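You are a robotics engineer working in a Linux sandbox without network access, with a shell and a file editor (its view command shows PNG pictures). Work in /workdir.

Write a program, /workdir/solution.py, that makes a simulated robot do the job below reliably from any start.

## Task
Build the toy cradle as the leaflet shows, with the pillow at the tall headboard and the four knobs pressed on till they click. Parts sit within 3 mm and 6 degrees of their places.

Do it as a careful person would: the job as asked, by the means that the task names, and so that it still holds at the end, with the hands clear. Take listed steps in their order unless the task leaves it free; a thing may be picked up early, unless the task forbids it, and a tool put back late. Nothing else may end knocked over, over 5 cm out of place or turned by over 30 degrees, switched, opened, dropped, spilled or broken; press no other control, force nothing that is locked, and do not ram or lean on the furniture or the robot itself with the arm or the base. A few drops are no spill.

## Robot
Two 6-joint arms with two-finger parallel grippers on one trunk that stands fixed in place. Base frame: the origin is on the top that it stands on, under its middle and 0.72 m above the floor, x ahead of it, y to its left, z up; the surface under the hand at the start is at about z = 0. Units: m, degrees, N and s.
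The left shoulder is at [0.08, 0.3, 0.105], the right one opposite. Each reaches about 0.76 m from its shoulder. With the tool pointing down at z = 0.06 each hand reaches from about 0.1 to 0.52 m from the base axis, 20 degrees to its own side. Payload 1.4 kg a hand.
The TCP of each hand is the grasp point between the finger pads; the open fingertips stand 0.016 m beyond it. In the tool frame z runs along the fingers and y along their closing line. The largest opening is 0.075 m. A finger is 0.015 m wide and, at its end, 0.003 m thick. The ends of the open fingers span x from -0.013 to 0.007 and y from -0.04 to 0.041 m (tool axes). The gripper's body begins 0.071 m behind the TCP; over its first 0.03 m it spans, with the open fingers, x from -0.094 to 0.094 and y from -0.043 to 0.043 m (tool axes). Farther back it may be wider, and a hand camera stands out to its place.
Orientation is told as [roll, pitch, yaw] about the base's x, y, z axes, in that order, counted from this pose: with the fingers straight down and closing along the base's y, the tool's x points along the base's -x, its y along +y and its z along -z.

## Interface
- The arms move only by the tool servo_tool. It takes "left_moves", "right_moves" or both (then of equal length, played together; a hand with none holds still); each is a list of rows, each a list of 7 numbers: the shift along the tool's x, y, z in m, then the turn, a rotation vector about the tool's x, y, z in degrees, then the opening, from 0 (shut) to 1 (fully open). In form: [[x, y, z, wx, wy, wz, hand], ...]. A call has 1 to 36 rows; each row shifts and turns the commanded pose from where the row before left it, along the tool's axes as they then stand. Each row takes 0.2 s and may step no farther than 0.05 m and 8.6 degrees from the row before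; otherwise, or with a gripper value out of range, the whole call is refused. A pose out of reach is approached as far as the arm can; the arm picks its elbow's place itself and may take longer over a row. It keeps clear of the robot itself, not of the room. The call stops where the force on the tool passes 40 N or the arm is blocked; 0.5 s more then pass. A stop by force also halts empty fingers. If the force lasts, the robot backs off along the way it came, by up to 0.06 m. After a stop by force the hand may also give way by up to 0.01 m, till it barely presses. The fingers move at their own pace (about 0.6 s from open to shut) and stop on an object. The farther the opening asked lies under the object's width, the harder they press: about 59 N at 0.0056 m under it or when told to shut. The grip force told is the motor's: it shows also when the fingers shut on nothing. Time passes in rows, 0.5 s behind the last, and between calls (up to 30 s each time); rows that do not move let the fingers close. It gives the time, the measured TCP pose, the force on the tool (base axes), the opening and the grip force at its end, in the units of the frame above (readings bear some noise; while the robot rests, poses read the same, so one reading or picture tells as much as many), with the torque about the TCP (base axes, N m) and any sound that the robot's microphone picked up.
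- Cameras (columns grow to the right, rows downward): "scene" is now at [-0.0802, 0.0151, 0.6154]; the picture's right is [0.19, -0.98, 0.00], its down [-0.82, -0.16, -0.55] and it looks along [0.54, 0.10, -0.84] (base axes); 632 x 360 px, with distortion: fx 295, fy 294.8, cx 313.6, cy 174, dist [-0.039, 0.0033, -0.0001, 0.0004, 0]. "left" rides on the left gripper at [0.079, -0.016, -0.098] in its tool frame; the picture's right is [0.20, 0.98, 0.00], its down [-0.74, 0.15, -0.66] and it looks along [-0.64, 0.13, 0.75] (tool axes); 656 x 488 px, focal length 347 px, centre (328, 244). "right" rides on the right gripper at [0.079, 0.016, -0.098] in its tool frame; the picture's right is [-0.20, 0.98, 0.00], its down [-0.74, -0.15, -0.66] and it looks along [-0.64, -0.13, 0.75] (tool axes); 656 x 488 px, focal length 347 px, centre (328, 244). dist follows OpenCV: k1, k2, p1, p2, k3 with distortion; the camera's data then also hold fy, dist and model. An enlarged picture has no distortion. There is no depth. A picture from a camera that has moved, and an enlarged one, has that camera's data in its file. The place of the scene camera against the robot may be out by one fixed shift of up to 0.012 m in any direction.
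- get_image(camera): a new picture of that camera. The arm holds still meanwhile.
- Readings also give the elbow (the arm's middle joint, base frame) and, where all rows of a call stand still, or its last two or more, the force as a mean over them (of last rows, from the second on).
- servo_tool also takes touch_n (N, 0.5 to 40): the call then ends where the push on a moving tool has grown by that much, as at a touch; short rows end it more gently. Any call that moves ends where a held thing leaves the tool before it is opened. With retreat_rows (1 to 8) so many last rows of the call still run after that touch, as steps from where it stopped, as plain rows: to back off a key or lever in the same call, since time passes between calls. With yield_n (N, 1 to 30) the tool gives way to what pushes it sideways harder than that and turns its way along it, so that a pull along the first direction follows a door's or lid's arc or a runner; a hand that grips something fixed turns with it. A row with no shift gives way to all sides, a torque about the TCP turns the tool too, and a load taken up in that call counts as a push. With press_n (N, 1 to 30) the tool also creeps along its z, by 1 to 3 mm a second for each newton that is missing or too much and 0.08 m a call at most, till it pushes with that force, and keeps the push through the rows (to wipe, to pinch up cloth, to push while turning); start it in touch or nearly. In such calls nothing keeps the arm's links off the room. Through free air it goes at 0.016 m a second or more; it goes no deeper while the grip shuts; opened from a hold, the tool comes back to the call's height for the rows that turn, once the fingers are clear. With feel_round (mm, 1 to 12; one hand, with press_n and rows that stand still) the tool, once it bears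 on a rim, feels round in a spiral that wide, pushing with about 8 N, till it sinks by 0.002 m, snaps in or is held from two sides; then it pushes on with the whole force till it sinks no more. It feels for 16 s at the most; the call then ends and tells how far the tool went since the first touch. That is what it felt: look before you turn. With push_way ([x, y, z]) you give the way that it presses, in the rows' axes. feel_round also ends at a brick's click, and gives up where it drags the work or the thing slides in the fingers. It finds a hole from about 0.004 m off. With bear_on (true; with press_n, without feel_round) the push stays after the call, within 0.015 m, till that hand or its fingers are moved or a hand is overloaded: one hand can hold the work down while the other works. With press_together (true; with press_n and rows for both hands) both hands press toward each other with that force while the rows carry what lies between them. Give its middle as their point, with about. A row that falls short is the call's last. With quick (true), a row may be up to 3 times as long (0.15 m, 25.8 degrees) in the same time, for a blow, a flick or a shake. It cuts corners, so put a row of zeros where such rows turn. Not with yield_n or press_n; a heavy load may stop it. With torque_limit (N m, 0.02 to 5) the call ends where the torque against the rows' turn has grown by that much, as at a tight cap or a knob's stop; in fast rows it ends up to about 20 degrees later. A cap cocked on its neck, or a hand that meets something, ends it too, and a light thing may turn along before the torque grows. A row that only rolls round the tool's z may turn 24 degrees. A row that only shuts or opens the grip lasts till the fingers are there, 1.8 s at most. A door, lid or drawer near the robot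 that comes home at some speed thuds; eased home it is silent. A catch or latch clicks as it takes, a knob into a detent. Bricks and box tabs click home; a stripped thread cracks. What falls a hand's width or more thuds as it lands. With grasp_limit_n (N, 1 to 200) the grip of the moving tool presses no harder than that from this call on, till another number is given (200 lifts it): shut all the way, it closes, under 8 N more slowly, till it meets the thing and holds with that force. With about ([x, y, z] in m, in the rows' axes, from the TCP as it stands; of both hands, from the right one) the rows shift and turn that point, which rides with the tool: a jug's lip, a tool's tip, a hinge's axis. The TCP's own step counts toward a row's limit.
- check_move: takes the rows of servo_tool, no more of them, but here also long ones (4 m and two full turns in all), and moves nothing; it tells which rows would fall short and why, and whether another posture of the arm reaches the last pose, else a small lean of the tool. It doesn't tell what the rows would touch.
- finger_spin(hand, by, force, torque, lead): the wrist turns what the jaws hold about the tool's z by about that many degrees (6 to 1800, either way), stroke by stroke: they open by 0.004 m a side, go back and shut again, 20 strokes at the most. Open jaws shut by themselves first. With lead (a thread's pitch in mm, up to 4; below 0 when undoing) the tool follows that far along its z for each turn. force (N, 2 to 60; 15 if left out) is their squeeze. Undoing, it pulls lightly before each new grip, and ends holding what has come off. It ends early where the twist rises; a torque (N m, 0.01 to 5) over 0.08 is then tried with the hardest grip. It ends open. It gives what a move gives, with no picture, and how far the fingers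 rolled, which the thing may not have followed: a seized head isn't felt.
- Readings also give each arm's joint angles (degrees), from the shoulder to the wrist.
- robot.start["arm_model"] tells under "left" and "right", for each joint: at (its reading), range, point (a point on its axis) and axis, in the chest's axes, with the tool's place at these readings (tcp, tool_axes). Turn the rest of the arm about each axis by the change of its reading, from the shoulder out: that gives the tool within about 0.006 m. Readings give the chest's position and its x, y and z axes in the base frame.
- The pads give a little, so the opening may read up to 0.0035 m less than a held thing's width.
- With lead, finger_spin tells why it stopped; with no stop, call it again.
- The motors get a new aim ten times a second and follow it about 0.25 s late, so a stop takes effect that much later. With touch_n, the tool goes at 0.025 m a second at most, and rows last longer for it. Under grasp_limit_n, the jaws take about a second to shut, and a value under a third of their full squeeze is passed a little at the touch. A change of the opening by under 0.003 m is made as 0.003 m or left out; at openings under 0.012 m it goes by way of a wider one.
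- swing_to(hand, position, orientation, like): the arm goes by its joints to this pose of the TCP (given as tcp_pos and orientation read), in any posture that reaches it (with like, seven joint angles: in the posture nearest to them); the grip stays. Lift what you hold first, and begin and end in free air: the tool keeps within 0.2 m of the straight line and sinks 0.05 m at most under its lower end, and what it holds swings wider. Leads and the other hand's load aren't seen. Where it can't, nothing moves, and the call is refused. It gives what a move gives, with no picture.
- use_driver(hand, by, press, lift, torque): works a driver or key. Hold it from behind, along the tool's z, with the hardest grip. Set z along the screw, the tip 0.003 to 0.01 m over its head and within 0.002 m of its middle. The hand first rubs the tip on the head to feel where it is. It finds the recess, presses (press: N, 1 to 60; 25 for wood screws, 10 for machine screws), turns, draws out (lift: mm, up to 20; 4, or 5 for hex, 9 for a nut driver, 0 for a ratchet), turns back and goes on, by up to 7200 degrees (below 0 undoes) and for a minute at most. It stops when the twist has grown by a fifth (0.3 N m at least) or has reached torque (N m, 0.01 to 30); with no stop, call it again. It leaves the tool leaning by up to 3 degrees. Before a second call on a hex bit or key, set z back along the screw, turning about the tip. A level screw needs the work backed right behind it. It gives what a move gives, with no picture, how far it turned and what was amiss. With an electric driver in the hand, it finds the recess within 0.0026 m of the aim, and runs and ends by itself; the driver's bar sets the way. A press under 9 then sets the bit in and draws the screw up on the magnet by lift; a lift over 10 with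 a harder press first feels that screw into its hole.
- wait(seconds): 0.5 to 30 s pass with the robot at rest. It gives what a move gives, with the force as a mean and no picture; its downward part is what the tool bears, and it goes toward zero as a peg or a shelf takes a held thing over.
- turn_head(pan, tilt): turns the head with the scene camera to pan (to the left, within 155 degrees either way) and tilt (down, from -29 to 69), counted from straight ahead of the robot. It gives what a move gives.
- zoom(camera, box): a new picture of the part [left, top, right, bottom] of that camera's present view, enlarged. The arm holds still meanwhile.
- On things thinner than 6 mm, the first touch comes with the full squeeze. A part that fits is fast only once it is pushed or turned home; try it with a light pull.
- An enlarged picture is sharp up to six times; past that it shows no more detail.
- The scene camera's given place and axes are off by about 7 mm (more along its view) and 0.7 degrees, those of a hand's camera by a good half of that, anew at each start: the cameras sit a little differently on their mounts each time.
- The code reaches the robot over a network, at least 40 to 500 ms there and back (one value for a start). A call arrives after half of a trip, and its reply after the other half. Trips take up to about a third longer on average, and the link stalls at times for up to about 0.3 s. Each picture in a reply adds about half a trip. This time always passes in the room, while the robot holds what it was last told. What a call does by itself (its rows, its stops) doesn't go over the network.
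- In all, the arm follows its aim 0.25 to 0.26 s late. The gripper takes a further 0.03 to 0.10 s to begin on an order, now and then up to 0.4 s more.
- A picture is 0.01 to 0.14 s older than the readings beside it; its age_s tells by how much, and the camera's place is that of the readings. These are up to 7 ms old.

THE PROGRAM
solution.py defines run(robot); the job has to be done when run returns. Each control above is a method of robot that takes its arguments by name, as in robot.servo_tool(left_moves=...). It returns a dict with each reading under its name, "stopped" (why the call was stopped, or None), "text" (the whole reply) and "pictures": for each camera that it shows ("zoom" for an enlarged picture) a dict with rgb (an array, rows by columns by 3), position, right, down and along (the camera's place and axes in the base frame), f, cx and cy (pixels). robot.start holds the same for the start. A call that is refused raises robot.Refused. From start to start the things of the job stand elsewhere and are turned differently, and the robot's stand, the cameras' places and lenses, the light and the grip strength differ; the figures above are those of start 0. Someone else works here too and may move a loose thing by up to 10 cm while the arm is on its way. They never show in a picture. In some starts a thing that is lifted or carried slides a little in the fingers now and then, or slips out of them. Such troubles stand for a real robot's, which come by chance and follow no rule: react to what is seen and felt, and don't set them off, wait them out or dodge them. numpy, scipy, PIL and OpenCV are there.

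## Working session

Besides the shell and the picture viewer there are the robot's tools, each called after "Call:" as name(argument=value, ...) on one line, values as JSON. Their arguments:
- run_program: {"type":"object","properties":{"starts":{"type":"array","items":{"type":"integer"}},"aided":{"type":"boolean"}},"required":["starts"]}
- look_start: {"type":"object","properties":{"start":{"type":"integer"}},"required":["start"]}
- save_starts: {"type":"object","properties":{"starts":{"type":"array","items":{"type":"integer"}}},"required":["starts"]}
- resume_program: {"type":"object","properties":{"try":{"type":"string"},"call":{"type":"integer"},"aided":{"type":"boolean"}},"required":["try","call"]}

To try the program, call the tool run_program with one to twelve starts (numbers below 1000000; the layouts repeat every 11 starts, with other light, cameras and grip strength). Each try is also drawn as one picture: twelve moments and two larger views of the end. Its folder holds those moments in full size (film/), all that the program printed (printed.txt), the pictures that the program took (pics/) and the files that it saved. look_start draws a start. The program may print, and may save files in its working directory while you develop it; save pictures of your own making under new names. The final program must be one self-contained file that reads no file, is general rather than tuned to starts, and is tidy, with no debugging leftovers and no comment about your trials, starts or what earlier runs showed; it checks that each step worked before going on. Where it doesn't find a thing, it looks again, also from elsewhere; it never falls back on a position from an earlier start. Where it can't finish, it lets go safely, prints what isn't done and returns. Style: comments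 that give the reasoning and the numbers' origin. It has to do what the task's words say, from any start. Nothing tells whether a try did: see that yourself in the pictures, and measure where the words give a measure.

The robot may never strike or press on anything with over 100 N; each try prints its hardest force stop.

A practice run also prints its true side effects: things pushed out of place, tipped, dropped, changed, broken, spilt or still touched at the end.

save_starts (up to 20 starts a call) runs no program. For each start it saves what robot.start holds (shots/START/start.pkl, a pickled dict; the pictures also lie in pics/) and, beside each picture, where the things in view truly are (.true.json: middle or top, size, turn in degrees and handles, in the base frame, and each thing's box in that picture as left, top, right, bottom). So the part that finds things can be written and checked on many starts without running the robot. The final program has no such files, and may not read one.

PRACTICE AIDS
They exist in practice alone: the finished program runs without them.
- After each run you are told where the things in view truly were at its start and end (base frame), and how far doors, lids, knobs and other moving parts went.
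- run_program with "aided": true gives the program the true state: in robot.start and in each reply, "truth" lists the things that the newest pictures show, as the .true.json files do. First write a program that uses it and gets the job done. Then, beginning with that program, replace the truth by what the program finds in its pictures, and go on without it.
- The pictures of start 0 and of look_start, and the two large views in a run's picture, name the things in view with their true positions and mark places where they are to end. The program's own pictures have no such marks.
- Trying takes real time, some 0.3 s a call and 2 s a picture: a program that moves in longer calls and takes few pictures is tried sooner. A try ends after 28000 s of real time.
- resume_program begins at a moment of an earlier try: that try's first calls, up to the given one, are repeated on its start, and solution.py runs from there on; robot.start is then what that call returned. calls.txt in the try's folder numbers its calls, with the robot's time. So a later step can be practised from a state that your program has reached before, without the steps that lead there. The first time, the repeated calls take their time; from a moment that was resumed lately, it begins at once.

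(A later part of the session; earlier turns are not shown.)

```bash
cd /workdir; cat src/e_arm.py src/f_world.py
```

```text
# ---------------------------------------------------------------- moving an arm

# How far each joint's command may stray before friction lets it follow, in degrees, and the joints'
# stiffness in N m a radian; both from the readings as small moves and presses are made.
STICTION = np.array([0.55, 1.1, 0.95, 0.8, 0.7, 0.75])
STIFFNESS = np.array([80, 80, 80, 10, 10, 10])
# With the elbow shaken against the other joints the fingertips stay nearly where they are.
SHAKE = STICTION * [1, 1, -1, 1, 1, 1]
FULL_OPENING, FINGERTIP = 75 * MM, 16 * MM
FIRM, GENTLE = 200, 8
PINCH = np.array([0, 0, 8 * MM])


class Setback(Exception):
    """Something didn't go as planned; looking and planning anew may mend it."""


class Arm(Placed):
    """An arm's true tool pose is its readings, plus joint offsets and flex, plus a local remainder."""

    REMAINDER = spread(1.2, 0.25)

    def __init__(self, robot, hand, belief):
        super().__init__(belief, None, np.eye(4), self.REMAINDER)
        self.robot, self.hand = robot, hand
        # The readings are told to be 2 to 6 degrees off, most of it in the wrist. Flex is in degrees a metre.
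        belief.set(hand, np.zeros(9), np.diag(np.array([0.6, 1.2, 1.5, 1.5, 1.5, 3, 2, 2, 3]) ** 2))
        self.camera = Camera(robot, hand, belief, self, camera_mount(hand), spread([3.5, 3.5, 3.5], 0.3))
        self.joints = self.command = self.reading(robot.start)
        self.width = self.opening = robot.start[hand + "_width"]
        self.sag, self.clicks, self.ceiling = np.zeros(6), 0, 0.0

    def reading(self, reply):
        axes = Rotation.from_euler("xyz", reply[self.hand + "_orientation"], degrees=True).as_matrix() @ DOWN
        return inverse(self.hand, frame(axes, reply[self.hand + "_tcp_pos"]))

    def offsets(self, joints):
        """True less read angles; shoulder, elbow and wrist bend with the level length of what they carry."""
        known = self.belief.value[self.hand]
        slopes = (np.cumsum(joints[1:4]) - [0, BEND, 0]) * DEG
        levers = np.cumsum((np.array([UPPER_ARM, FOREARM, 0.15]) * np.sin(slopes))[::-1])[::-1]
        return known[:6] + np.r_[0, known[6:] * (levers - [0.4, 0.3, 0.05]), 0, 0]

    def pose_at(self, joints):
        return forward(self.hand, joints + self.offsets(joints)) @ self.local()

    def pose(self):
        return self.pose_at(self.joints)

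    def aim(self, pose):
        """The readings at which the tool truly has this pose."""
        true = inverse(self.hand, pose @ inv(self.local()))
        return true - self.offsets(true - self.offsets(true))

    def names(self):
        return [self, self.hand]

    def pivot(self):
        return np.zeros(3)

    def bodies(self):
        return gripper(self.pose(), self.width) + links(self.hand, self.joints)

    def note(self, reply, slack):
        """Takes in a reply. What was learnt of the remainder fades over 0.2 m or 60 degrees of travel."""
        joints = self.reading(reply)
        travel = twist(inv(forward(self.hand, self.joints)) @ forward(self.hand, joints))
        keep = math.exp(-norm(travel[:3]) / 0.2 - norm(travel[3:]) / (60 * DEG))
        self.belief.value[self] = untwist(keep * twist(self.local()))
        self.belief.loosen(self, np.diag((1 - keep ** 2) * self.REMAINDER ** 2 + slack ** 2), keep)
        self.joints, self.width = joints, reply[self.hand + "_width"]
        self.clicks += "snap" in reply["text"] or "click" in reply["text"]

    def rows(self, start, end):
        """Rows from one command to another, evenly in the joints, within 35 mm and 7 degrees each."""
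        count = 1
        while True:
            poses = [forward(self.hand, joints) for joints in np.linspace(start, end, count + 1)]
            steps = np.array([twist(inv(a) @ b) for a, b in zip(poses, poses[1:])]) / spread(1000, 1)
            excess = max(np.linalg.norm(steps[:, :3], axis=1).max() / 0.035, np.linalg.norm(steps[:, 3:], axis=1).max() / 7)
            if excess <= 1:
                return [step.tolist() + [min(1.0, self.opening / FULL_OPENING)] for step in steps]
            count = math.ceil(count * excess)

    def play(self, commands, slack=spread(0.7, 0.1), **options):
        """Commands these joint angles in turn. `slack` is how far gear play may leave the tool from its reading."""
        rows = [row for a, b in zip([self.command] + commands, commands) for row in self.rows(a, b)]
        for first in range(0, len(rows), 36):
            reply = self.robot.servo_tool(**{self.hand + "_moves": rows[first:first + 36]}, **options)
            self.note(reply, slack)
            if reply["stopped"]:
                # A stop sets the command to the reading.
                self.command = self.joints
                raise Setback(reply["stopped"])
        self.command = commands[-1]

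    def glide(self, path, pace=90.0):
        """Goes through these readings, each joint's command led by its friction so that the tool keeps to them.

        The joints trail unequally, the more the faster they turn; `pace` limits their degrees a row.
        """
        commands = []
        for start, end in zip([self.joints] + path, path):
            lead = STICTION * np.clip((end - start) / 0.3, -0.8, 0.8)
            commands += list(np.linspace(start, end, 2 + int(np.abs(end - start).max() / pace))[1:] + self.sag + lead)
        self.play(commands + commands[-1:])

    def shake(self, joints, sizes):
        """Rocks the command about these angles, two rows to a side; the joints end up in the middle of their friction."""
        centre = joints + self.sag
        self.play([centre + SHAKE * size * (-1) ** k for k, size in enumerate(sizes) for _ in range(2)] + [centre] * 2,
                  spread(0.25, 0.04))

    def settle(self, joints):
        """Comes to rest at these readings, to about half a millimetre once the sag here is known."""
        self.shake(joints, np.linspace(1.8, 0.5, 14))
        self.sag = self.sag + 0.65 * np.clip(joints - self.joints, -2, 2)

    def raised(self, joints, height):
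        """These readings with the shoulder alone turned to lift the pinch by about `height`."""
        lever = norm(apply(forward(self.hand, joints), PINCH)[:2] - arm_base(self.hand)[:2]) - SHOULDER_OUT
        return joints - [0, height / lever / DEG, 0, 0, 0, 0]

    def lower(self, height):
        """Sinks by the shoulder alone, so friction keeps the other joints just where they have settled.

        If something is in the way, the push ends at about 3 N.
        """
        goal, command = self.raised(self.joints, -height)[1], self.command.copy()
        command[1] = goal + self.sag[1] + 0.5 * STICTION[1]
        for _ in range(4):
            self.play(list(np.linspace(self.command, command, 4)[1:]), spread(0.1, 0.02))
            if goal - self.joints[1] < 0.06:
                break
            command[1] += min(goal - self.joints[1], 0.45)

    def wind_up(self, force):
        """How far the command must lead each joint for the pinch to exert this force and no other."""
        places = [apply(forward(self.hand, self.joints + 0.01 * axis), PINCH) for axis in np.eye(6)]
        levers = (np.array(places) - apply(forward(self.hand, self.joints), PINCH)) / (0.01 * DEG)
        return levers @ force / STIFFNESS / DEG

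    def relax(self):
        self.play([self.joints + self.sag] * 2)

    def open(self, opening):
        self.opening = opening
        self.play([self.command], spread(0.1, 0.02))

    def shut(self, force):
        """The gripper may start 0.5 s late, and a gentle grip closes slowly, so the rows wait for it."""
        self.opening = 0.0
        self.play([self.command] * (4 if force == FIRM else 12), spread(0.1, 0.02), grasp_limit_n=force)


# ---------------------------------------------------------------- finding things and keeping track of them

# Where the boards and spindles stand in the holder, and how many of each part the leaflet lists.
IN_HOLDER = [("headboard", 71.2, 0), ("footboard", 21.1, 0)] + [("spindle", x, y) for x in (-29, -75) for y in (-30, 30)]
ON_TABLE = ["mattress", "rail", "rail", "knob", "knob", "knob", "knob"]
# Doubts as (x, y, z in mm; about x, y, z in degrees).
IN_ITS_HOLE = spread(0.15, 0.15)
JUST_SPOTTED = spread([8, 8, 0.1], [0.05, 0.05, 5])
NUDGED = spread([3, 3, 0], [0, 0, 2])
SHOVED = spread([15, 15, 0], [0, 0, 10])
SLID = spread([5, 0.3, 5], [1, 10, 1])
# How much of its outline and area must match before a thing counts as found. Many small pink things
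# pass for a knob in part, and a leaflet is white against a pale wall.
PROOF = {"knob": 0.85, "leaflet": 0.5}
# The grid on the table in which things are sought.
PLAN_CELL = 0.003
PLAN = np.stack(np.mgrid[-0.02:0.76:PLAN_CELL, -0.75:0.75:PLAN_CELL], -1)


class World:
    """The robot's cameras and arms, and the things they have seen."""

    def __init__(self, robot):
        self.robot, self.belief, self.sought = robot, Belief(), []
        self.arms = [Arm(robot, hand, self.belief) for hand in SIDE]
        self.told = np.eye(4)
        # Its place is told to be off by 7 mm, more along its view, and a fixed 12 mm at most, and by 0.7 degrees.
        self.scene = Camera(robot, "scene", self.belief, None, self.told, spread([9, 9, 14], 0.6))

    def turn_head(self, pan, tilt):
        """The camera's error turns along with it."""
        self.robot.turn_head(pan=pan, tilt=tilt)
        picture = self.robot.get_image(camera="scene")["pictures"]["scene"]
        axes = Rotation.from_matrix(np.array([picture["right"], picture["down"], picture["along"]]).T).as_matrix()
        told, self.told = self.told, frame(axes, picture["position"])
        self.belief.value[self.scene] = self.told @ inv(told) @ self.scene.local()
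        self.scene.loosen(spread(2, 0.2))

    @property
    def things(self):
        return [thing for thing in self.sought if thing.known()]

    def of_kind(self, kind):
        return [thing for thing in self.things if thing.kind == kind]

    def family(self, thing):
        """A thing and the parts that have their proper places on it."""
        return [thing] + [other for other in self.sought if other.parent is thing and (other.seat or thing.kind == "holder")]

    def bodies(self, but=()):
        return [Body(SHAPES["mast"], np.eye(4))] + [thing.body() for thing in self.things if thing not in but] + [
            body for arm in self.arms if arm not in but for body in arm.bodies()]

    def occluders(self, camera, but=()):
        """All that may hide something from a camera, which its own housing doesn't."""
        arm = camera.parent
        if not arm:
            return self.bodies(but)
        palm = Body(SHAPES["palm"][:1], arm.pose())
        return self.bodies([arm, *but]) + [palm] + ([] if arm in but else arm.bodies()[:2])

    def measure(self, shot, camera, thing, extra=None):
        """Fits a thing and what sits on it, or an arm's fingers, allowing for the `extra` doubt."""
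        kept = self.belief.covariance.copy()
        if extra is not None:
            thing.loosen(extra)
        prior = self.belief.doubt(lambda: inv(camera.pose()) @ thing.pose(), camera.names() + thing.names())
        self.belief.covariance, shot.pose = kept, camera.pose()
        group = [thing] if thing in self.arms else self.family(thing)
        bodies = thing.bodies()[:2] if thing in self.arms else [member.body() for member in group]
        return Fit(shot, bodies, self.occluders(camera, group), thing.pose(), prior)

    def accept(self, fit, camera, thing, extra=None):
        if extra is not None:
            thing.loosen(extra)
        self.belief.observe(lambda: inv(camera.pose()) @ thing.pose(), camera.names() + thing.names(), fit)

    def see(self, shot, camera, thing, extras=()):
        """Looks for a thing where it is expected, then with each of the wider doubts in turn.

        Returns how well it matches, 0 if it isn't there, or None if too little of it shows to tell.
        """
        best, chosen = self.measure(shot, camera, thing), None
        if len(best.marks) < 20:
            return None
        for extra in extras:
            if best.score() < 0.8:
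                fit = self.measure(shot, camera, thing, extra)
                if fit.beats(best):
                    best, chosen = fit, extra
        if best.score() < 0.5 or best.fill() < 0.6:
            return 0.0
        self.accept(best, camera, thing, chosen)
        return best.score()

    def close_up(self, camera, *things):
        points = np.vstack([member.body().corners() for thing in things for member in self.family(thing)])
        return camera.close_up(points, 0.02)

    def plan_view(self, shot, colour, height):
        """A colour's map as seen from above, at some height, without what known things hide."""
        pixels, depth = shot.project(np.dstack([PLAN, np.full(PLAN.shape[:2], height)]))
        image = shot.map(colour).copy()
        for body in self.bodies():
            for solid in body.solids:
                corners, ahead = shot.project(apply(body.pose, solid.corners))
                if ahead.min() > 0.05:
                    cv2.fillConvexPoly(image, cv2.convexHull(corners.clip(-9999, 9999).round().astype(np.int32)), 0)
        return lookup(image, pixels) * shot.shows(pixels) * (depth > 0.02)

    def guesses(self, shot, bodies, flatten, yaws):
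        """The poses on the table where the colours of these bodies stand out most, best first."""
        patches = {}
        for body in bodies:
            for solid in body.solids:
                if not solid.vague and solid.colour != HOLE and (solid.colour != WOOD or solid.radius > 0.05):
                    patches.setdefault(solid.colour, []).append(apply(body.pose, solid.corners) * flatten)
        views = {colour: self.plan_view(shot, colour, np.mean([np.ptp(c[:, 2]) * 0.7 + c[:, 2].min() for c in patch]))
                 for colour, patch in patches.items()}
        table = self.plan_view(shot, TABLE, 0)
        half = 6 + int(np.linalg.norm(np.vstack(sum(patches.values(), []))[:, :2], axis=1).max() / PLAN_CELL)
        best, best_yaw = np.full(table.shape, -1.0), np.zeros(table.shape)
        for yaw in yaws:
            masks = {colour: np.zeros((2 * half + 1,) * 2, np.uint8) for colour in patches}
            for colour, patch in patches.items():
                for corners in patch:
                    cells = ((corners @ rz(yaw).T)[:, 1::-1] / PLAN_CELL + half) * 16
                    cv2.fillConvexPoly(masks[colour], cv2.convexHull(cells.astype(np.int32)), 1, shift=4)
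            whole = np.maximum.reduce(list(masks.values()))
            ring = cv2.dilate(whole, np.ones((9, 9))) - cv2.dilate(whole, np.ones((3, 3)))
            score = 0.3 * cv2.filter2D(table, -1, ring / ring.sum(dtype=np.float32))
            for colour, mask in masks.items():
                score += cv2.filter2D(views[colour], -1, (mask / mask.sum() - ring / ring.sum()).astype(np.float32)) / len(masks)
            best_yaw[score > best] = yaw
            best = np.maximum(best, score)
        found = []
        for _ in range(6):
            cell = np.unravel_index(best.argmax(), best.shape)
            found.append((best[cell], frame(rz(best_yaw[cell]), (*PLAN[cell], 0))))
            cv2.circle(best, (int(cell[1]), int(cell[0])), max(7, half // 3), -1, -1)
        return found

    def add(self, kind, parent=None, local=np.eye(4), sigma=JUST_SPOTTED):
        self.sought.append(Thing(self.belief, kind, parent, local, sigma))
        return self.sought[-1]

    def confirm(self, camera, thing, poses, doubt, shot=None):
        """Tries a thing at some guessed poses near each other, in one enlarged picture."""
        trials = []
        for pose in poses:
            thing.put(None, pose, doubt)
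            shot = shot or self.close_up(camera, thing)
            fit = self.measure(shot, camera, thing)
            trials.append((min(fit.support, fit.fill()) * (len(fit.marks) >= 20), fit, pose))
        score, fit, pose = max(trials, key=lambda trial: trial[0])
        # It can't lie within a known thing, nor be a known one of its kind seen again.
        if score < PROOF.get(thing.kind, 0.65) or any(
                clearance(skin(fit.moved()), [other.body()], 0) < (-3 if other.kind == thing.kind else -8) * MM
                for other in self.things):
            return False
        thing.put(None, pose, doubt)
        self.accept(fit, camera, thing)
        return True

    def seek(self, camera, overview, thing):
        """Finds a thing that stands on the table anew, with all that sits on it."""
        group, leaflet = self.family(thing), thing.kind == "leaflet"
        bodies = [member.body().moved(inv(thing.pose())) for member in group]
        overview.pose = camera.pose()
        # A leaflet faces the robot, and only its lower part has the table to both sides.
        guesses = self.guesses(overview, bodies, *(([0.7, 1, 0], range(-42, 43, 6)) if leaflet else (1, range(0, 360, 6))))
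        for score, pose in guesses:
            poses = [pose, pose @ frame(rz(180))] if len(group) > 1 else [pose]
            if score > 0.25 and self.confirm(camera, thing, poses, JUST_SPOTTED + SHOVED * leaflet, overview if leaflet else None):
                thing.found = True
                break
        return thing.found
```

```bash
cd /workdir; cat src/g_plan.py
```

```text
# ---------------------------------------------------------------- planning

class Grip:
    """A way to hold a part: the tool's pose in the part's frame, and the openings before and after closing."""

    def __init__(self, hold, width, cost, opening, force):
        self.hold, self.width, self.cost, self.opening, self.force = hold, width, cost, opening, force
        self.parting = opening if force == FIRM else width + 4 * MM

    def holds(self, width):
        """Whether an opening means that the part is between the fingers; pads give 3.5 mm, foam by a third."""
        return (self.width - 4.5 * MM if self.force == FIRM else 0.3 * self.width) < width < self.width + 2 * MM


def grips(point, yaws, width, cost=0.0, room=18, force=FIRM):
    """Grips with the fingertips at `point`. The wedge-shaped fingers stand upright at a tilt of 20 degrees."""
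    return [Grip(tool(np.array(point) * MM, yaw, tilt) @ shift(z=-FINGERTIP), width * MM, cost + ((tilt - 18) / 22) ** 2,
                 (width + room) * MM, force)
            for yaw in yaws for tilt in range(-20, 41, 10)]


PEG_GRIPS = [grip for y in (-45, 45) for grip in grips((0, y, 70), range(0, 360, 45), 6.6, 4)]
GRIPS = {
    "headboard": grips((0, 0, 63), (90, 270), 7) + PEG_GRIPS,
    "footboard": grips((0, 0, 33), (90, 270), 7) + PEG_GRIPS,
    "spindle": grips((0, 0, 29), (0,), 15),
    "mattress": [grip for x in (-10, -5, 0, 5, 10) for grip in grips((x, 0, 7), (0, 180), 58, abs(x) / 50, 16, GENTLE)]
    + grips((53, 0, 20.5), (90, 270), 34, 2, force=GENTLE) + grips((53, 0, 20.5), (0, 180), 46, 2, force=GENTLE),
    "rail": [grip for x in (-40, 0, 40) for grip in grips((x, 0, 3.5), (0, 180), 16, abs(x) / 30)],
    "knob": grips((0, 0, 9.5), (0,), 20),
}
STROKES = grips((0, 0, 17.5), range(0, 360, 45), 0, room=10)
# The turns about its z that leave a part as it was, and how far it slides over pegs or into holes.
SPINS = {"headboard": (0, 180), "footboard": (0, 180), "spindle": range(0, 360, 15), "mattress": (0,), "rail": (0, 180),
         "knob": range(0, 360, 15)}
TURNED = ("spindle", "knob")
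ENTRY = {"headboard": 11 * MM, "footboard": 11 * MM, "spindle": 11 * MM, "mattress": 0.0, "rail": 19 * MM, "knob": 9 * MM}
# The other toy's parts are not modelled; they are all lower than this.
CLUTTER = 0.05


def strain(arm, pose):
    """A cost for joints near their ends, a wrist far from straight and a long reach, where the arm settles poorly.

    The pose must allow a lift of 15 mm.
    """
    offsets = arm.belief.value[arm.hand][:6]
    joints = inverse(arm.hand, pose) - offsets
    margin = leeway(joints)
    if margin > 2:
        margin = min(margin, leeway(inverse(arm.hand, shift(z=15 * MM) @ pose) - offsets))
    if margin <= 2:
        return math.inf
    reach = norm(pose[:2, 3] - arm_base(arm.hand)[:2])
    return (max(0, 22 - margin) / 12) ** 2 + ((joints[4] - 90) / 35) ** 2 + (joints[5] / 80) ** 2 + (max(0, reach - 0.38) / 0.2) ** 2


def column(arm, pose, rise):
    """Readings from a pose straight up; where the arm can't go straight, the shoulder swings it up."""
    path, height = [arm.aim(pose)], 0.0
    while height < rise - 1e-6:
        stride = min(6 * MM + height / 3, 20 * MM, rise - height)
        joints = arm.aim(shift(z=stride) @ arm.pose_at(path[-1]))
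        path.append(joints if leeway(joints) > 1 else arm.raised(path[-1], stride))
        height += stride
    return path


def stance(arm, bearing, radius, height, tilt):
    """Readings with the hand at a bearing from its shoulder, counted outward."""
    yaw = SIDE[arm.hand] * bearing
    return arm.aim(tool(arm_base(arm.hand) * [1, 1, 0] + rz(yaw) @ [radius, 0, height], yaw, tilt))


class Station:
    """One end of a move: the poses that a part may have there, each with a cost, among the other things."""

    def __init__(self, planner, thing, pose, placing):
        self.planner, self.thing, self.pose, self.placing, self.known = planner, thing, pose, placing, {}
        # The fingers can't follow the mattress all the way down between the spindles.
        drops = range(0, 32, 4) if placing and thing.kind == "mattress" else (0,)
        self.poses = [(drop / 20, shift(z=drop * MM) @ pose @ frame(rz(spin))) for spin in SPINS[thing.kind] for drop in drops]
        self.obstacles = planner.obstacles(thing)
        near = planner.part_points(but=[thing])
        near = near[np.linalg.norm(near[:, :2] - pose[:2, 3], axis=1) < 0.16]
        own = Body(SHAPES[thing.kind], pose).corners()[:, 2]
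        self.rise = max(near[:, 2].max(initial=CLUTTER), own.max()) + 0.025 - own.min()

    def options(self, arm, grip):
        return sorted(((cost + strain(arm, pose @ grip.hold), k) for k, (cost, pose) in enumerate(self.poses)))

    def bound(self, arm, grip):
        return self.options(arm, grip)[0][0]

    def crowding(self, arm, grip, pose):
        """A cost for coming within 6 mm of anything on the way down to a pose, or low over the clutter."""
        part = Body(SHAPES[self.thing.kind], inv(grip.hold))
        hand = gripper(np.eye(4), grip.parting if self.placing else grip.opening)
        low = [body.moved(pose).corners()[:, 2].min() for body in hand]
        if min(low) < 0.5 * MM or low[2] < 0.012:
            return math.inf
        poses = [arm.pose_at(joints) for joints in column(arm, pose, self.rise)]
        gap = self.obstacles.gap(hand, poses, 6 * MM)
        if gap > 0 and not self.placing:
            gap = Obstacles([part.moved(pose)]).gap(hand, poses, gap)
        if gap > 0:
            free = [above for above in poses if above[2, 3] > pose[2, 3] + ENTRY[self.thing.kind] + 6 * MM]
            gap = self.obstacles.gap([part], free, gap)
        return math.inf if gap < MM else 3 * (1 - gap / (6 * MM)) ** 2 + (max(0, CLUTTER - low[2]) / 0.02) ** 2

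    def best(self, arm, grip):
        """The least cost of this arm and grip here, and the part's pose that has it."""
        if (arm, grip) not in self.known:
            best = (math.inf, None)
            for cost, k in self.options(arm, grip):
                if cost < best[0]:
                    cost += self.crowding(arm, grip, self.poses[k][1] @ grip.hold)
                    best = min(best, (cost, self.poses[k][1]), key=lambda option: option[0])
            self.known[arm, grip] = best
        return self.known[arm, grip]

    def ways(self, grips):
        """Every arm with every one of these grips as (cost, arm, grip), the best first."""
        ways = [(grip.cost + self.best(arm, grip)[0], arm, grip) for arm in self.planner.arms for grip in grips]
        return sorted(ways, key=lambda way: way[0])


class Move:
    """A part's way from one station to another in one hand; its cost is infinite if there is none."""

    def __init__(self, source, target):
        self.source, self.target, self.cost, planner = source, target, math.inf, source.planner
        ways = [(grip.cost + 0.5 * planner.tried.count((arm, grip)), arm, grip)
                for arm in planner.arms for grip in GRIPS[source.thing.kind]]
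        bounds = [cost + source.bound(arm, grip) + target.bound(arm, grip) for cost, arm, grip in ways]
        for k in np.argsort(bounds):
            cost, arm, grip = ways[k]
            if bounds[k] < self.cost and cost + source.best(arm, grip)[0] < self.cost:
                cost += source.best(arm, grip)[0] + target.best(arm, grip)[0]
                if cost < self.cost:
                    self.cost, self.arm, self.grip = cost, arm, grip


class Planner(World):
    def __init__(self, robot):
        super().__init__(robot)
        self.tried = []

    def part_points(self, but):
        return skin([thing.body() for thing in self.things if thing.kind != "leaflet" and thing not in but])

    def obstacles(self, thing):
        """All but the thing and the arms, of which only the feet count, as the other arm makes way."""
        return Obstacles(self.bodies([thing, *self.arms]) + [links(arm.hand, arm.joints)[0] for arm in self.arms])

    def in_hand(self, arm):
        return next((thing for thing in self.things if thing.parent is arm), None)

    def route(self, arm, goal):
        """The shortest of some paths, lifted or drawn in at either end, that keeps 20 mm clear if any does."""
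        start, thing = arm.joints, self.in_hand(arm)
        load = gripper(np.eye(4), max(arm.width, arm.opening)) + ([Body(SHAPES[thing.kind], thing.local())] if thing else [])
        obstacles, corners = self.obstacles(thing), np.vstack([body.corners() for body in load])

        def gap(path):
            poses = [arm.pose_at(joints) for a, b in zip(path, path[1:])
                     for joints in np.linspace(a, b, 2 + int(np.abs(b - a).max() / 3))]
            return obstacles.gap(load, poses, min(0.02, min(apply(pose, corners)[:, 2].min() for pose in poses) - CLUTTER))

        def ways_out(joints):
            lifted = arm.raised(joints, 0.05)
            drawn_in = [stance(arm, -joints[0], radius, 0.24, 25) * [1, 1, 1, 1, 1, 0] + joints * [0, 0, 0, 0, 0, 1]
                        for radius in (0.28, 0.2)]
            return [[], [lifted]] + [[via] for via in drawn_in] + [[lifted, via] for via in drawn_in]

        paths = [[start] + out + into[::-1] + [goal] for out in ways_out(start) for into in ways_out(goal)]
        paths.sort(key=lambda path: np.abs(np.diff(path, axis=0)).max(1).sum())
        wanted, best = min(gap([start, start]), gap([goal, goal])) - MM, (-math.inf, None)
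        for path in paths:
            best = max(best, (gap(path), path), key=lambda option: option[0])
            if best[0] >= wanted:
                break
        if best[0] < min(wanted, 5 * MM):
            raise Setback("no clear way for the arm")
        return best[1][1:]

    def stopover(self, source, target, overview):
        """The best first of two moves by way of a free spot on the table, and the cost of both."""
        thing = source.thing
        overview.pose = self.scene.pose()
        blue = (self.plan_view(overview, TABLE, 0) > 0.3).astype(np.uint8)
        room = cv2.distanceTransform(cv2.morphologyEx(blue, cv2.MORPH_CLOSE, np.ones((3, 3))), cv2.DIST_L2, 3) * PLAN_CELL
        outline = skin([Body(SHAPES[thing.kind], np.eye(4))])[::5]
        ends = [[way for way in station.ways(GRIPS[thing.kind])[:5] if way[0] < math.inf] for station in (source, target)]
        spots = []
        for x, y in PLAN[45:190:7, 90:410:7].reshape(-1, 2) if all(ends) else []:
            for yaw in range(0, 360 // len(SPINS[thing.kind]), 30):
                pose = frame(rz(yaw), (x, y, 0))
                cells = ((apply(pose, outline)[:, :2] - PLAN[0, 0]) / PLAN_CELL).astype(int)
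                if room[cells[:, 0], cells[:, 1]].min() > 0.012:
                    turns = [pose @ frame(rz(spin)) for spin in SPINS[thing.kind][::1 + len(SPINS[thing.kind]) // 8]]
                    spots.append((sum(min(cost + strain(arm, turn @ grip.hold) for cost, arm, grip in ways for turn in turns)
                                      for ways in ends), pose))
        best = (math.inf, None)
        for bound, pose in sorted(spots, key=lambda spot: spot[0])[:10]:
            if bound < best[0] - 0.5:
                first = Move(source, Station(self, thing, pose, True))
                best = min(best, (first.cost + Move(Station(self, thing, pose, False), target).cost, first),
                           key=lambda option: option[0])
        return best
```

```bash
cd /workdir; cat src/h_job.py
```

```text
# ---------------------------------------------------------------- the job

class Seat:
    def __init__(self, kind, x, y, z):
        self.kind, self.pose = kind, shift(x * MM, y * MM, z * MM)


# The leaflet's steps 2 to 6: each part's place on the cradle's floor, in mm.
STEPS = [[Seat("headboard", 84, 0, 36)], [Seat("footboard", -84, 0, 36)],
         [Seat("spindle", x, y, 36) for x in (-28, 28) for y in (-45, 45)],
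         [Seat("mattress", 0, 0, 36)],
         [Seat("rail", 0, y, 102) for y in (-45, 45)],
         [Seat("knob", x, y, 112) for x in (-84, 84) for y in (-45, 45)]]
# Doubts about a part just gripped (tool axes), just let go in its seat, just let fall, and sitting askew.
GRIPPED = spread([0.7, 0.15, 0.7], [0.3, 1, 0.5])
LET_GO = spread([0.6, 0.6, 2.5], [1.5, 1.5, 0.5])
LET_FALL = spread([4, 3, 0.1], [0.1, 0.1, 3])
ASKEW = spread([5, 5, 6], [8, 8, 5])
HOVER = 7 * MM
# Among the parts the joints turn by at most this many degrees a row, which is about 20 mm a second.
CREEP = 1.0


def key_points(kind):
    """The points of a part that have to meet their places."""
    return np.array({"headboard": [[0, -45, -11], [0, 45, -11]], "footboard": [[0, -45, -11], [0, 45, -11]],
                     "spindle": [[0, 0, -11]], "mattress": [[-40, 0, 0], [40, 0, 0]],
                     "rail": [[-84, 0, 0], [84, 0, 0]], "knob": [[0, 0, 0]]}[kind]) * MM


def differs(thing, before, now, mm, degrees):
    """Whether two poses of a thing lie farther apart than this; a turned part may spin as it likes."""
    change = twist(inv(before) @ now)
    return norm(change[:3]) > mm * MM or norm(change[3:] * [1, 1, thing.kind not in TURNED]) > degrees * DEG


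def lose(thing):
    """Gives up what was known of a thing's place, so that it is sought anew."""
    thing.found, thing.seat, thing.solids = False, None, SHAPES[thing.kind]
    thing.put(None, thing.pose(), JUST_SPOTTED)
    return Setback("the " + thing.kind + " isn't where it was")


class Builder(Planner):
    def __init__(self, robot):
        super().__init__(robot)
        self.floor = self.add("floor")
        self.add("leaflet")
        self.add("leaflet")
        holder = self.add("holder")
        for kind, x, y in IN_HOLDER:
            self.add(kind, holder, shift(x * MM, y * MM, 16 * MM), IN_ITS_HOLE)
        for kind in ON_TABLE:
            self.add(kind)

    # ---- getting about and looking

    def travel(self, arm, goal):
        arm.glide(self.route(arm, goal))

    def park(self, *arms):
        """Out to the side, where an arm neither hides the table nor is in the other's way; with a load, over the table."""
        for arm in arms:
            goal = stance(arm, 65, 0.26, 0.2, 20) if self.in_hand(arm) else stance(arm, 100, 0.38, 0.2, 20)
            if np.abs(goal - arm.joints).max() > 10:
                self.travel(arm, goal)

    def other(self, arm):
        return self.arms[arm is self.arms[0]]

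    def look(self, cameras, things):
        """Updates (thing, wider doubts) pairs from some cameras, the nearest first; gives each one's best match.

        Once a thing has matched well, a poorer view is no reason to doubt its place.
        """
        matches = [None] * len(things)
        for camera in cameras:
            shot = camera.whole() if camera.parent else self.close_up(camera, *[thing for thing, _ in things])
            for k, (thing, doubts) in enumerate(things):
                match = self.see(shot, camera, thing, doubts if (matches[k] or 0) < 0.85 else ())
                matches[k] = matches[k] if match is None else max(match, matches[k] or 0)
        return matches

    def find(self, things):
        """Looks for these things from the head, then also from each hand at several bearings."""
        for arm, bearing in [(None, 0)] + [(arm, bearing) for bearing in (65, 15, -40) for arm in self.arms[::-1]]:
            self.park(*[other for other in self.arms if other is not arm])
            if arm:
                self.travel(arm, stance(arm, bearing, 0.19, 0.16, 0))
            for camera in [self.scene] + ([arm.camera] if arm else []):
                overview = camera.whole()
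                # Known things in view show how far the camera is off, so that none is taken for a new one.
                for known in self.things:
                    if known.parent is None and known.kind != "leaflet":
                        self.see(overview, camera, known)
                things = [thing for thing in things if not self.seek(camera, overview, thing) and thing.kind != "leaflet"]
                if not things:
                    return

    def survey(self):
        self.turn_head(0, 55)
        for arm in self.arms:
            # The fingers in its own picture tell how the camera sits on the hand.
            self.see(arm.camera.whole(), arm.camera, arm)
            arm.glide(column(arm, arm.pose(), 0.05)[1:] + [stance(arm, 0, 0.28, 0.24, 25)])
        self.find([thing for thing in self.sought if not thing.found])

    # ---- fine positioning

    def home_in(self, arm, goal, points, height, tolerance, look):
        """Settles and looks till the shoulder alone would bring some points of the tool down to their goal.

        `goal` gives the tool's pose from what is known at the time. Returns the height left to sink.
        Each settling scatters anew, by over a millimetre at long reach, so the tolerance widens with each try.
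        """
        for tolerance in np.minimum(tolerance + 0.12 * MM * np.arange(12), tolerance + 0.8 * MM):
            arm.settle(arm.raised(arm.aim(goal()), height))
            look()
            wanted, left = apply(goal(), points), 0.0
            for _ in range(3):
                miss = apply(arm.pose_at(arm.raised(arm.joints, -left)), points) - wanted
                left += miss[:, 2].mean()
            if np.linalg.norm(miss[:, :2], axis=1).max() < tolerance:
                break
        return left

    def descend(self, arm, pose, height):
        """Centres on the column over a pose, then goes down it to some height above the pose."""
        above = shift(z=height) @ pose
        rise = arm.pose()[2, 3] - above[2, 3]
        if rise > 0:
            path = column(arm, pose, rise + height)
            arm.settle(path[-1])
            arm.glide([joints for joints in path[-2::-1] if arm.pose_at(joints)[2, 3] > above[2, 3] + 3 * MM]
                      + [arm.raised(arm.aim(pose), height) if height < 2 * HOVER else arm.aim(above)], CREEP)

    def ascend(self, arm):
        """Goes straight up to where the hand came down from."""
        rise = arm.ceiling - arm.pose()[2, 3]
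        if rise > 3 * MM:
            arm.glide(column(arm, arm.pose(), rise)[1:], CREEP)
        arm.ceiling = 0.0

    def approach(self, arm, pose, rise):
        self.park(self.other(arm))
        self.travel(arm, column(arm, pose, rise)[-1])
        arm.ceiling = pose[2, 3] + rise

    # ---- taking a part

    def pick(self, move):
        arm, grip, thing = move.arm, move.grip, move.source.thing
        planned = thing.pose()
        hold = inv(planned) @ move.source.best(arm, grip)[1] @ grip.hold
        base = thing.parent or thing

        def goal():
            return thing.pose() @ hold

        def look(needed=True):
            seen = self.look([arm.camera], [(base, (NUDGED, SHOVED))])[0]
            if needed and not seen:
                raise lose(base)
            if differs(thing, planned, thing.pose(), 12, 8):
                raise Setback("the " + thing.kind + " has moved")
            return seen

        tips = np.array([[0, side * grip.opening / 4, FINGERTIP] for side in (-1, 1)])
        clear = thing.body().corners()[:, 2].max() + 8 * MM - apply(goal(), tips)[:, 2].min()
        arm.opening = grip.opening
        self.approach(arm, planned @ hold, move.source.rise)
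        # From high up, a part may lie at the picture's edge.
        if not look(needed=False):
            self.descend(arm, goal(), (move.source.rise + clear) / 2)
            look()
        self.descend(arm, goal(), clear)
        arm.settle(arm.joints)
        look()
        self.descend(arm, goal(), HOVER)
        arm.lower(self.home_in(arm, goal, tips, HOVER, 0.9 * MM, look))
        base.loosen(NUDGED * (base is not thing))
        self.grasp(arm, thing, grip, hold)
        self.ascend(arm)
        self.check_hold(arm, thing)

    def grasp(self, arm, thing, grip, hold):
        """Shuts the fingers. They centre and square the part; along the pads it stays where it was."""
        off = twist(shift(*-PINCH) @ inv(arm.pose()) @ thing.pose() @ hold @ shift(*PINCH)) * [1, 0, 1, 0, 1, 0]
        arm.shut(grip.force)
        if not grip.holds(arm.width):
            arm.open(grip.opening)
            thing.loosen(NUDGED)
            raise Setback("the fingers didn't close on the " + thing.kind)
        thing.put(arm, shift(*PINCH) @ untwist(off) @ shift(*-PINCH) @ inv(hold), GRIPPED)
        thing.grip, thing.seat = grip, None
        if grip.force == GENTLE:
            # The whole foam shrinks along the closing line, toward the fingers.
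            scale, pinch = 1 - np.abs(hold[:3, 1]) * (1 - arm.width / grip.width), apply(hold, PINCH)
            thing.solids = [Solid((pinch + (solid.corners - pinch) * scale) / MM, solid.colour) for solid in thing.solids]

    def check_hold(self, arm, thing):
        if not thing.grip.holds(arm.width):
            raise lose(thing)
        if not self.look([arm.camera, self.scene], [(thing, (SLID, 2.5 * SLID, 4 * SLID))])[0]:
            raise Setback("the " + thing.kind + " isn't seen in the hand")

    # ---- putting a part down

    def carry(self, arm, thing, pose):
        """Takes the held part over a pose; gives the turn or height at which it is best put there."""
        used, target = thing.grip, Station(self, thing, pose, True)
        cost, chosen = target.best(arm, Grip(inv(thing.local()), used.width, 0, used.opening, used.force))
        if cost == math.inf:
            raise Setback("the " + thing.kind + " can't be placed as it is held")
        self.approach(arm, chosen @ inv(thing.local()), target.rise - (chosen[2, 3] - pose[2, 3]))
        return inv(pose) @ chosen

    def release(self, arm, thing, parent, local, doubt):
        arm.open(thing.grip.parting)
        thing.solids = SHAPES[thing.kind]
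        thing.put(parent, local, doubt)
        self.ascend(arm)

    def set_down(self, arm, thing, spot):
        """Stands the held part on the table."""
        pose = spot @ frame(self.carry(arm, thing, spot)[:3, :3])

        def goal():
            return pose @ inv(thing.local())

        self.descend(arm, goal(), 2 * HOVER)
        points = apply(thing.local(), key_points(thing.kind))
        arm.lower(self.home_in(arm, goal, points, 1.5 * HOVER, 2 * MM, lambda: self.check_hold(arm, thing)) + MM)
        self.release(arm, thing, None, pose, NUDGED)
        if not self.look([arm.camera, self.scene], [(thing, (SHOVED,))])[0]:
            raise lose(thing)

    def fit_in(self, arm, thing, seat):
        """Brings the held part into its seat on the floor, lets go and sees whether it sits."""
        floor, kind = self.floor, thing.kind
        turn = self.carry(arm, thing, floor.pose() @ seat.pose)
        place, planned, held = seat.pose @ turn, floor.pose(), thing.local()

        def goal(height=ENTRY[kind]):
            return floor.pose() @ shift(z=height) @ place @ inv(thing.local())

        def height():
            return (inv(floor.pose() @ place) @ thing.pose())[2, 3]

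        def look():
            if not thing.grip.holds(arm.width):
                raise lose(thing)
            floor_seen, part_seen = self.look([arm.camera, self.scene], [(floor, (NUDGED, SHOVED)), (thing, (SLID, 2.5 * SLID))])
            if not floor_seen:
                raise lose(floor)
            if differs(floor, planned, floor.pose(), 12, 6):
                raise Setback("the cradle has moved")
            # The way down was only checked for the part as it was held then.
            if part_seen == 0 or differs(thing, held, thing.local(), 5, 4):
                raise Setback("the " + kind + " has slid in the fingers")

        look()
        points = apply(thing.local(), key_points(kind))
        if kind == "mattress":
            arm.settle(column(arm, goal(), height())[-1])
            look()
            self.descend(arm, goal(), HOVER)
            arm.lower(self.home_in(arm, goal, points, HOVER, 0.8 * MM, look))
            self.release(arm, thing, floor, seat.pose, LET_FALL)
        else:
            self.descend(arm, goal(), 1.5 * HOVER)
            for _ in range(4):
                clicks = arm.clicks
                arm.lower(self.home_in(arm, goal, points, HOVER, 0.5 * MM, look) + 5 * MM)
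                if height() < ENTRY[kind] - 3 * MM:
                    break
                arm.glide([arm.raised(arm.joints, 1.5 * HOVER)])
                floor.loosen(NUDGED)
            else:
                raise Setback("the " + kind + " didn't find its seat")
            self.sink(arm, goal, height)
            if kind == "knob":
                self.press(arm, seat, clicks)
            arm.relax()
            self.release(arm, thing, floor, seat.pose @ frame(turn[:3, :3]), LET_GO)
        floor.loosen(NUDGED)
        self.check_seat(arm, thing, seat)

    def sink(self, arm, goal, height):
        """Goes straight down to the seat and a little beyond, rocking the joints so that none sticks.

        A rail may hang on the peg of a leaning spindle; small shifts to all sides then let it find the hole.
        """
        for left in np.linspace(height(), -1.5 * MM, 2 + int(height() / (3 * MM)))[1:]:
            arm.shake(arm.aim(goal(left)), [0.9, 0.9])
        for turn in range(0, 360, 90):
            if height() > 3 * MM:
                arm.shake(arm.aim(shift(*rz(turn) @ [3 * MM, 0, 0]) @ goal(-1.5 * MM)), [1.2, 1.2, 1.0, 1.0])
        if height() > 4 * MM:
            raise Setback("a part sticks above its seat")

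    def press(self, arm, seat, clicks):
        """Pushes a knob on, ever harder till it clicks.

        The knobs stand beyond the rockers' flat soles, so a plumb push would rock the cradle. This one
        slants toward the soles, and steers against whatever sideways drift is left.
        """
        rest, start = arm.joints + arm.sag, apply(arm.pose(), PINCH)
        way, steering = self.floor.pose()[:3, :3] @ -np.r_[0.14 * np.sign(seat.pose[:2, 3]), 1], np.zeros(3)
        for force in range(6, 46, 2):
            if arm.clicks > clicks:
                break
            arm.play([rest + arm.wind_up(force * way + steering)] * 2)
            steering += 0.2 / MM * (start - apply(arm.pose(), PINCH)) * [1, 1, 0]
        arm.play([rest] * 2)
        if arm.clicks == clicks:
            raise Setback("the knob didn't click")

    def stroke(self, thing, seat):
        """Slides the mattress home under the fingertips, as they can't grip it in the cradle.

        They press lightly, so that the cradle stays put, and go 3 mm farther, as the foam springs back by that.
        """
        way = self.floor.pose()[:3, :3] @ ((seat.pose - thing.local())[:3, 3] * [1, 1, 0])
        way *= min(norm(way) + 3 * MM, 12 * MM) / max(norm(way), MM)
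        station = Station(self, thing, self.floor.pose() @ seat.pose, False)
        cost, arm, grip = station.ways(STROKES)[0]
        if cost == math.inf:
            raise Setback("the mattress can't be reached")

        def goal():
            return shift(*-way / 2) @ self.floor.pose() @ seat.pose @ grip.hold

        def look():
            self.look([arm.camera], [(self.floor, (NUDGED,))])

        arm.opening = grip.opening
        self.approach(arm, goal(), station.rise)
        look()
        self.descend(arm, goal(), HOVER)
        arm.lower(self.home_in(arm, goal, np.array([[0, 0, FINGERTIP]]), HOVER, MM, look) + 2 * MM)
        rest, end, force = arm.joints, apply(arm.pose(), PINCH) + way, np.array([0, 0, -3.0])
        for _ in range(12):
            arm.shake(rest + arm.wind_up(force), [0.8, 0.8])
            left = (end - apply(arm.pose(), PINCH)) * [1, 1, 0]
            if left @ way < 0.3 * MM * norm(way):
                break
            force = force + 0.2 / MM * left
        arm.relax()
        self.ascend(arm)
        thing.put(self.floor, seat.pose, LET_FALL)
        self.check_seat(arm, thing, seat)

    def misfit(self, thing, seat):
        """How far a part lies from its seat, as a share of the 3 mm and 6 degrees allowed."""
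        offs = [twist(inv(seat.pose @ frame(rz(spin))) @ thing.local()) for spin in SPINS[thing.kind]]
        turns = [1, 1, thing.kind not in TURNED]
        return min(max(norm(off[:3]) / (3 * MM), norm(off[3:] * turns) / (6 * DEG)) for off in offs)

    def check_seat(self, arm, thing, seat):
        """A doubtful part gets a second look with the arm out of the way.

        So does the mattress, whose shaded sides would let it pass for askew; that is tried only if it isn't seen flat.
        """
        floor, mattress = (self.floor, (NUDGED, SHOVED)), thing.kind == "mattress"
        pair = [floor, (thing, () if mattress else (ASKEW,))]
        seen = self.look([arm.camera, self.scene], pair)[1]
        if not seen or mattress or self.misfit(thing, seat) > 0.6:
            self.park(arm)
            seen = self.look([self.scene], pair)[1] or self.look([self.scene], [floor, (thing, (ASKEW, 2 * ASKEW))])[1] or seen
        if not seen:
            raise lose(thing)
        if self.misfit(thing, seat) > 0.75:
            raise Setback("the " + thing.kind + " doesn't sit right")
        thing.seat = seat
        if not mattress:
            spin = heading((inv(seat.pose) @ thing.local())[:3, 0])
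            thing.put(self.floor, seat.pose @ frame(rz(180 * round(spin / 180))), IN_ITS_HOLE)

    # ---- the whole

    def open_seats(self):
        """The free seats in the leaflet's order; within a step the farthest first, so that none is reached over."""
        taken = [thing.seat for thing in self.sought]
        return [seat for step in STEPS
                for seat in sorted(step, key=lambda seat: -norm((self.floor.pose() @ seat.pose)[:2, 3])) if seat not in taken]

    def moves(self, seat):
        return [Move(Station(self, thing, thing.pose(), False), Station(self, thing, self.floor.pose() @ seat.pose, True))
                for thing in self.of_kind(seat.kind) if not thing.seat]

    def choose_head_end(self):
        """The floor's ends are alike, so the headboard goes where boards and mattress are best got in."""
        costs = []
        for _ in range(2):
            self.floor.put(None, self.floor.pose() @ frame(rz(180)), NUDGED)
            costs.append(sum(min([limit] + [move.cost for move in self.moves(STEPS[step][0])])
                             for step, limit in ((0, 50), (1, 50), (3, 8))))
        if costs[0] < costs[1]:
            self.floor.put(None, self.floor.pose() @ frame(rz(180)), NUDGED)

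    def advance(self, seat):
        """Brings one part to this seat, or to a spot from which it can better be got there."""
        needed = [thing for thing in self.sought if not thing.found and thing.kind in ("floor", "holder", seat.kind)]
        if needed:
            self.find(needed)
        if not self.floor.found:
            raise Setback("the cradle's floor isn't to be seen")
        held = [thing for thing in self.things if thing.held()]
        if held:
            self.check_hold(held[0].parent, held[0])
            return self.fit_in(held[0].parent, held[0], seat)
        for thing in self.of_kind(seat.kind):
            if thing.kind == "mattress" and thing.parent is self.floor:
                return self.stroke(thing, seat)
        moves = self.moves(seat)
        if not moves:
            raise Setback("no " + seat.kind + " is to be seen")
        move, first = min(moves, key=lambda move: move.cost), None
        if move.cost > 5 and seat.kind in ON_TABLE:
            self.park(*self.arms)
            cost, first = self.stopover(move.source, move.target, self.scene.whole())
            first = first if cost + 2 < move.cost else None
        move = first or move
        if move.cost == math.inf:
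            raise Setback("there is no way to bring the " + seat.kind)
        # Should this go wrong, another way gets its turn.
        self.tried.append((move.arm, move.grip))
        self.pick(move)
        if first:
            self.set_down(move.arm, move.source.thing, move.target.pose)
        else:
            self.fit_in(move.arm, move.source.thing, seat)

    def back_off(self):
        """After a setback: lifts the hands clear, and notes what they no longer hold."""
        for arm in self.arms:
            arm.relax()
            thing = self.in_hand(arm)
            if thing and not thing.grip.holds(arm.width):
                lose(thing)
            self.ascend(arm)

    def build(self):
        self.survey()
        self.choose_head_end()
        self.finish()

    def finish(self):
        while self.open_seats():
            self.tried = []
            for _ in range(8):
                try:
                    seats = self.open_seats()
                    self.advance(seats[0])
                    if self.open_seats() != seats:
                        break
                except Setback:
                    try:
                        self.back_off()
                    except Setback:
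                        pass
            else:
                break
        self.park(*self.arms)


def run(robot):
    Builder(robot).build()
```

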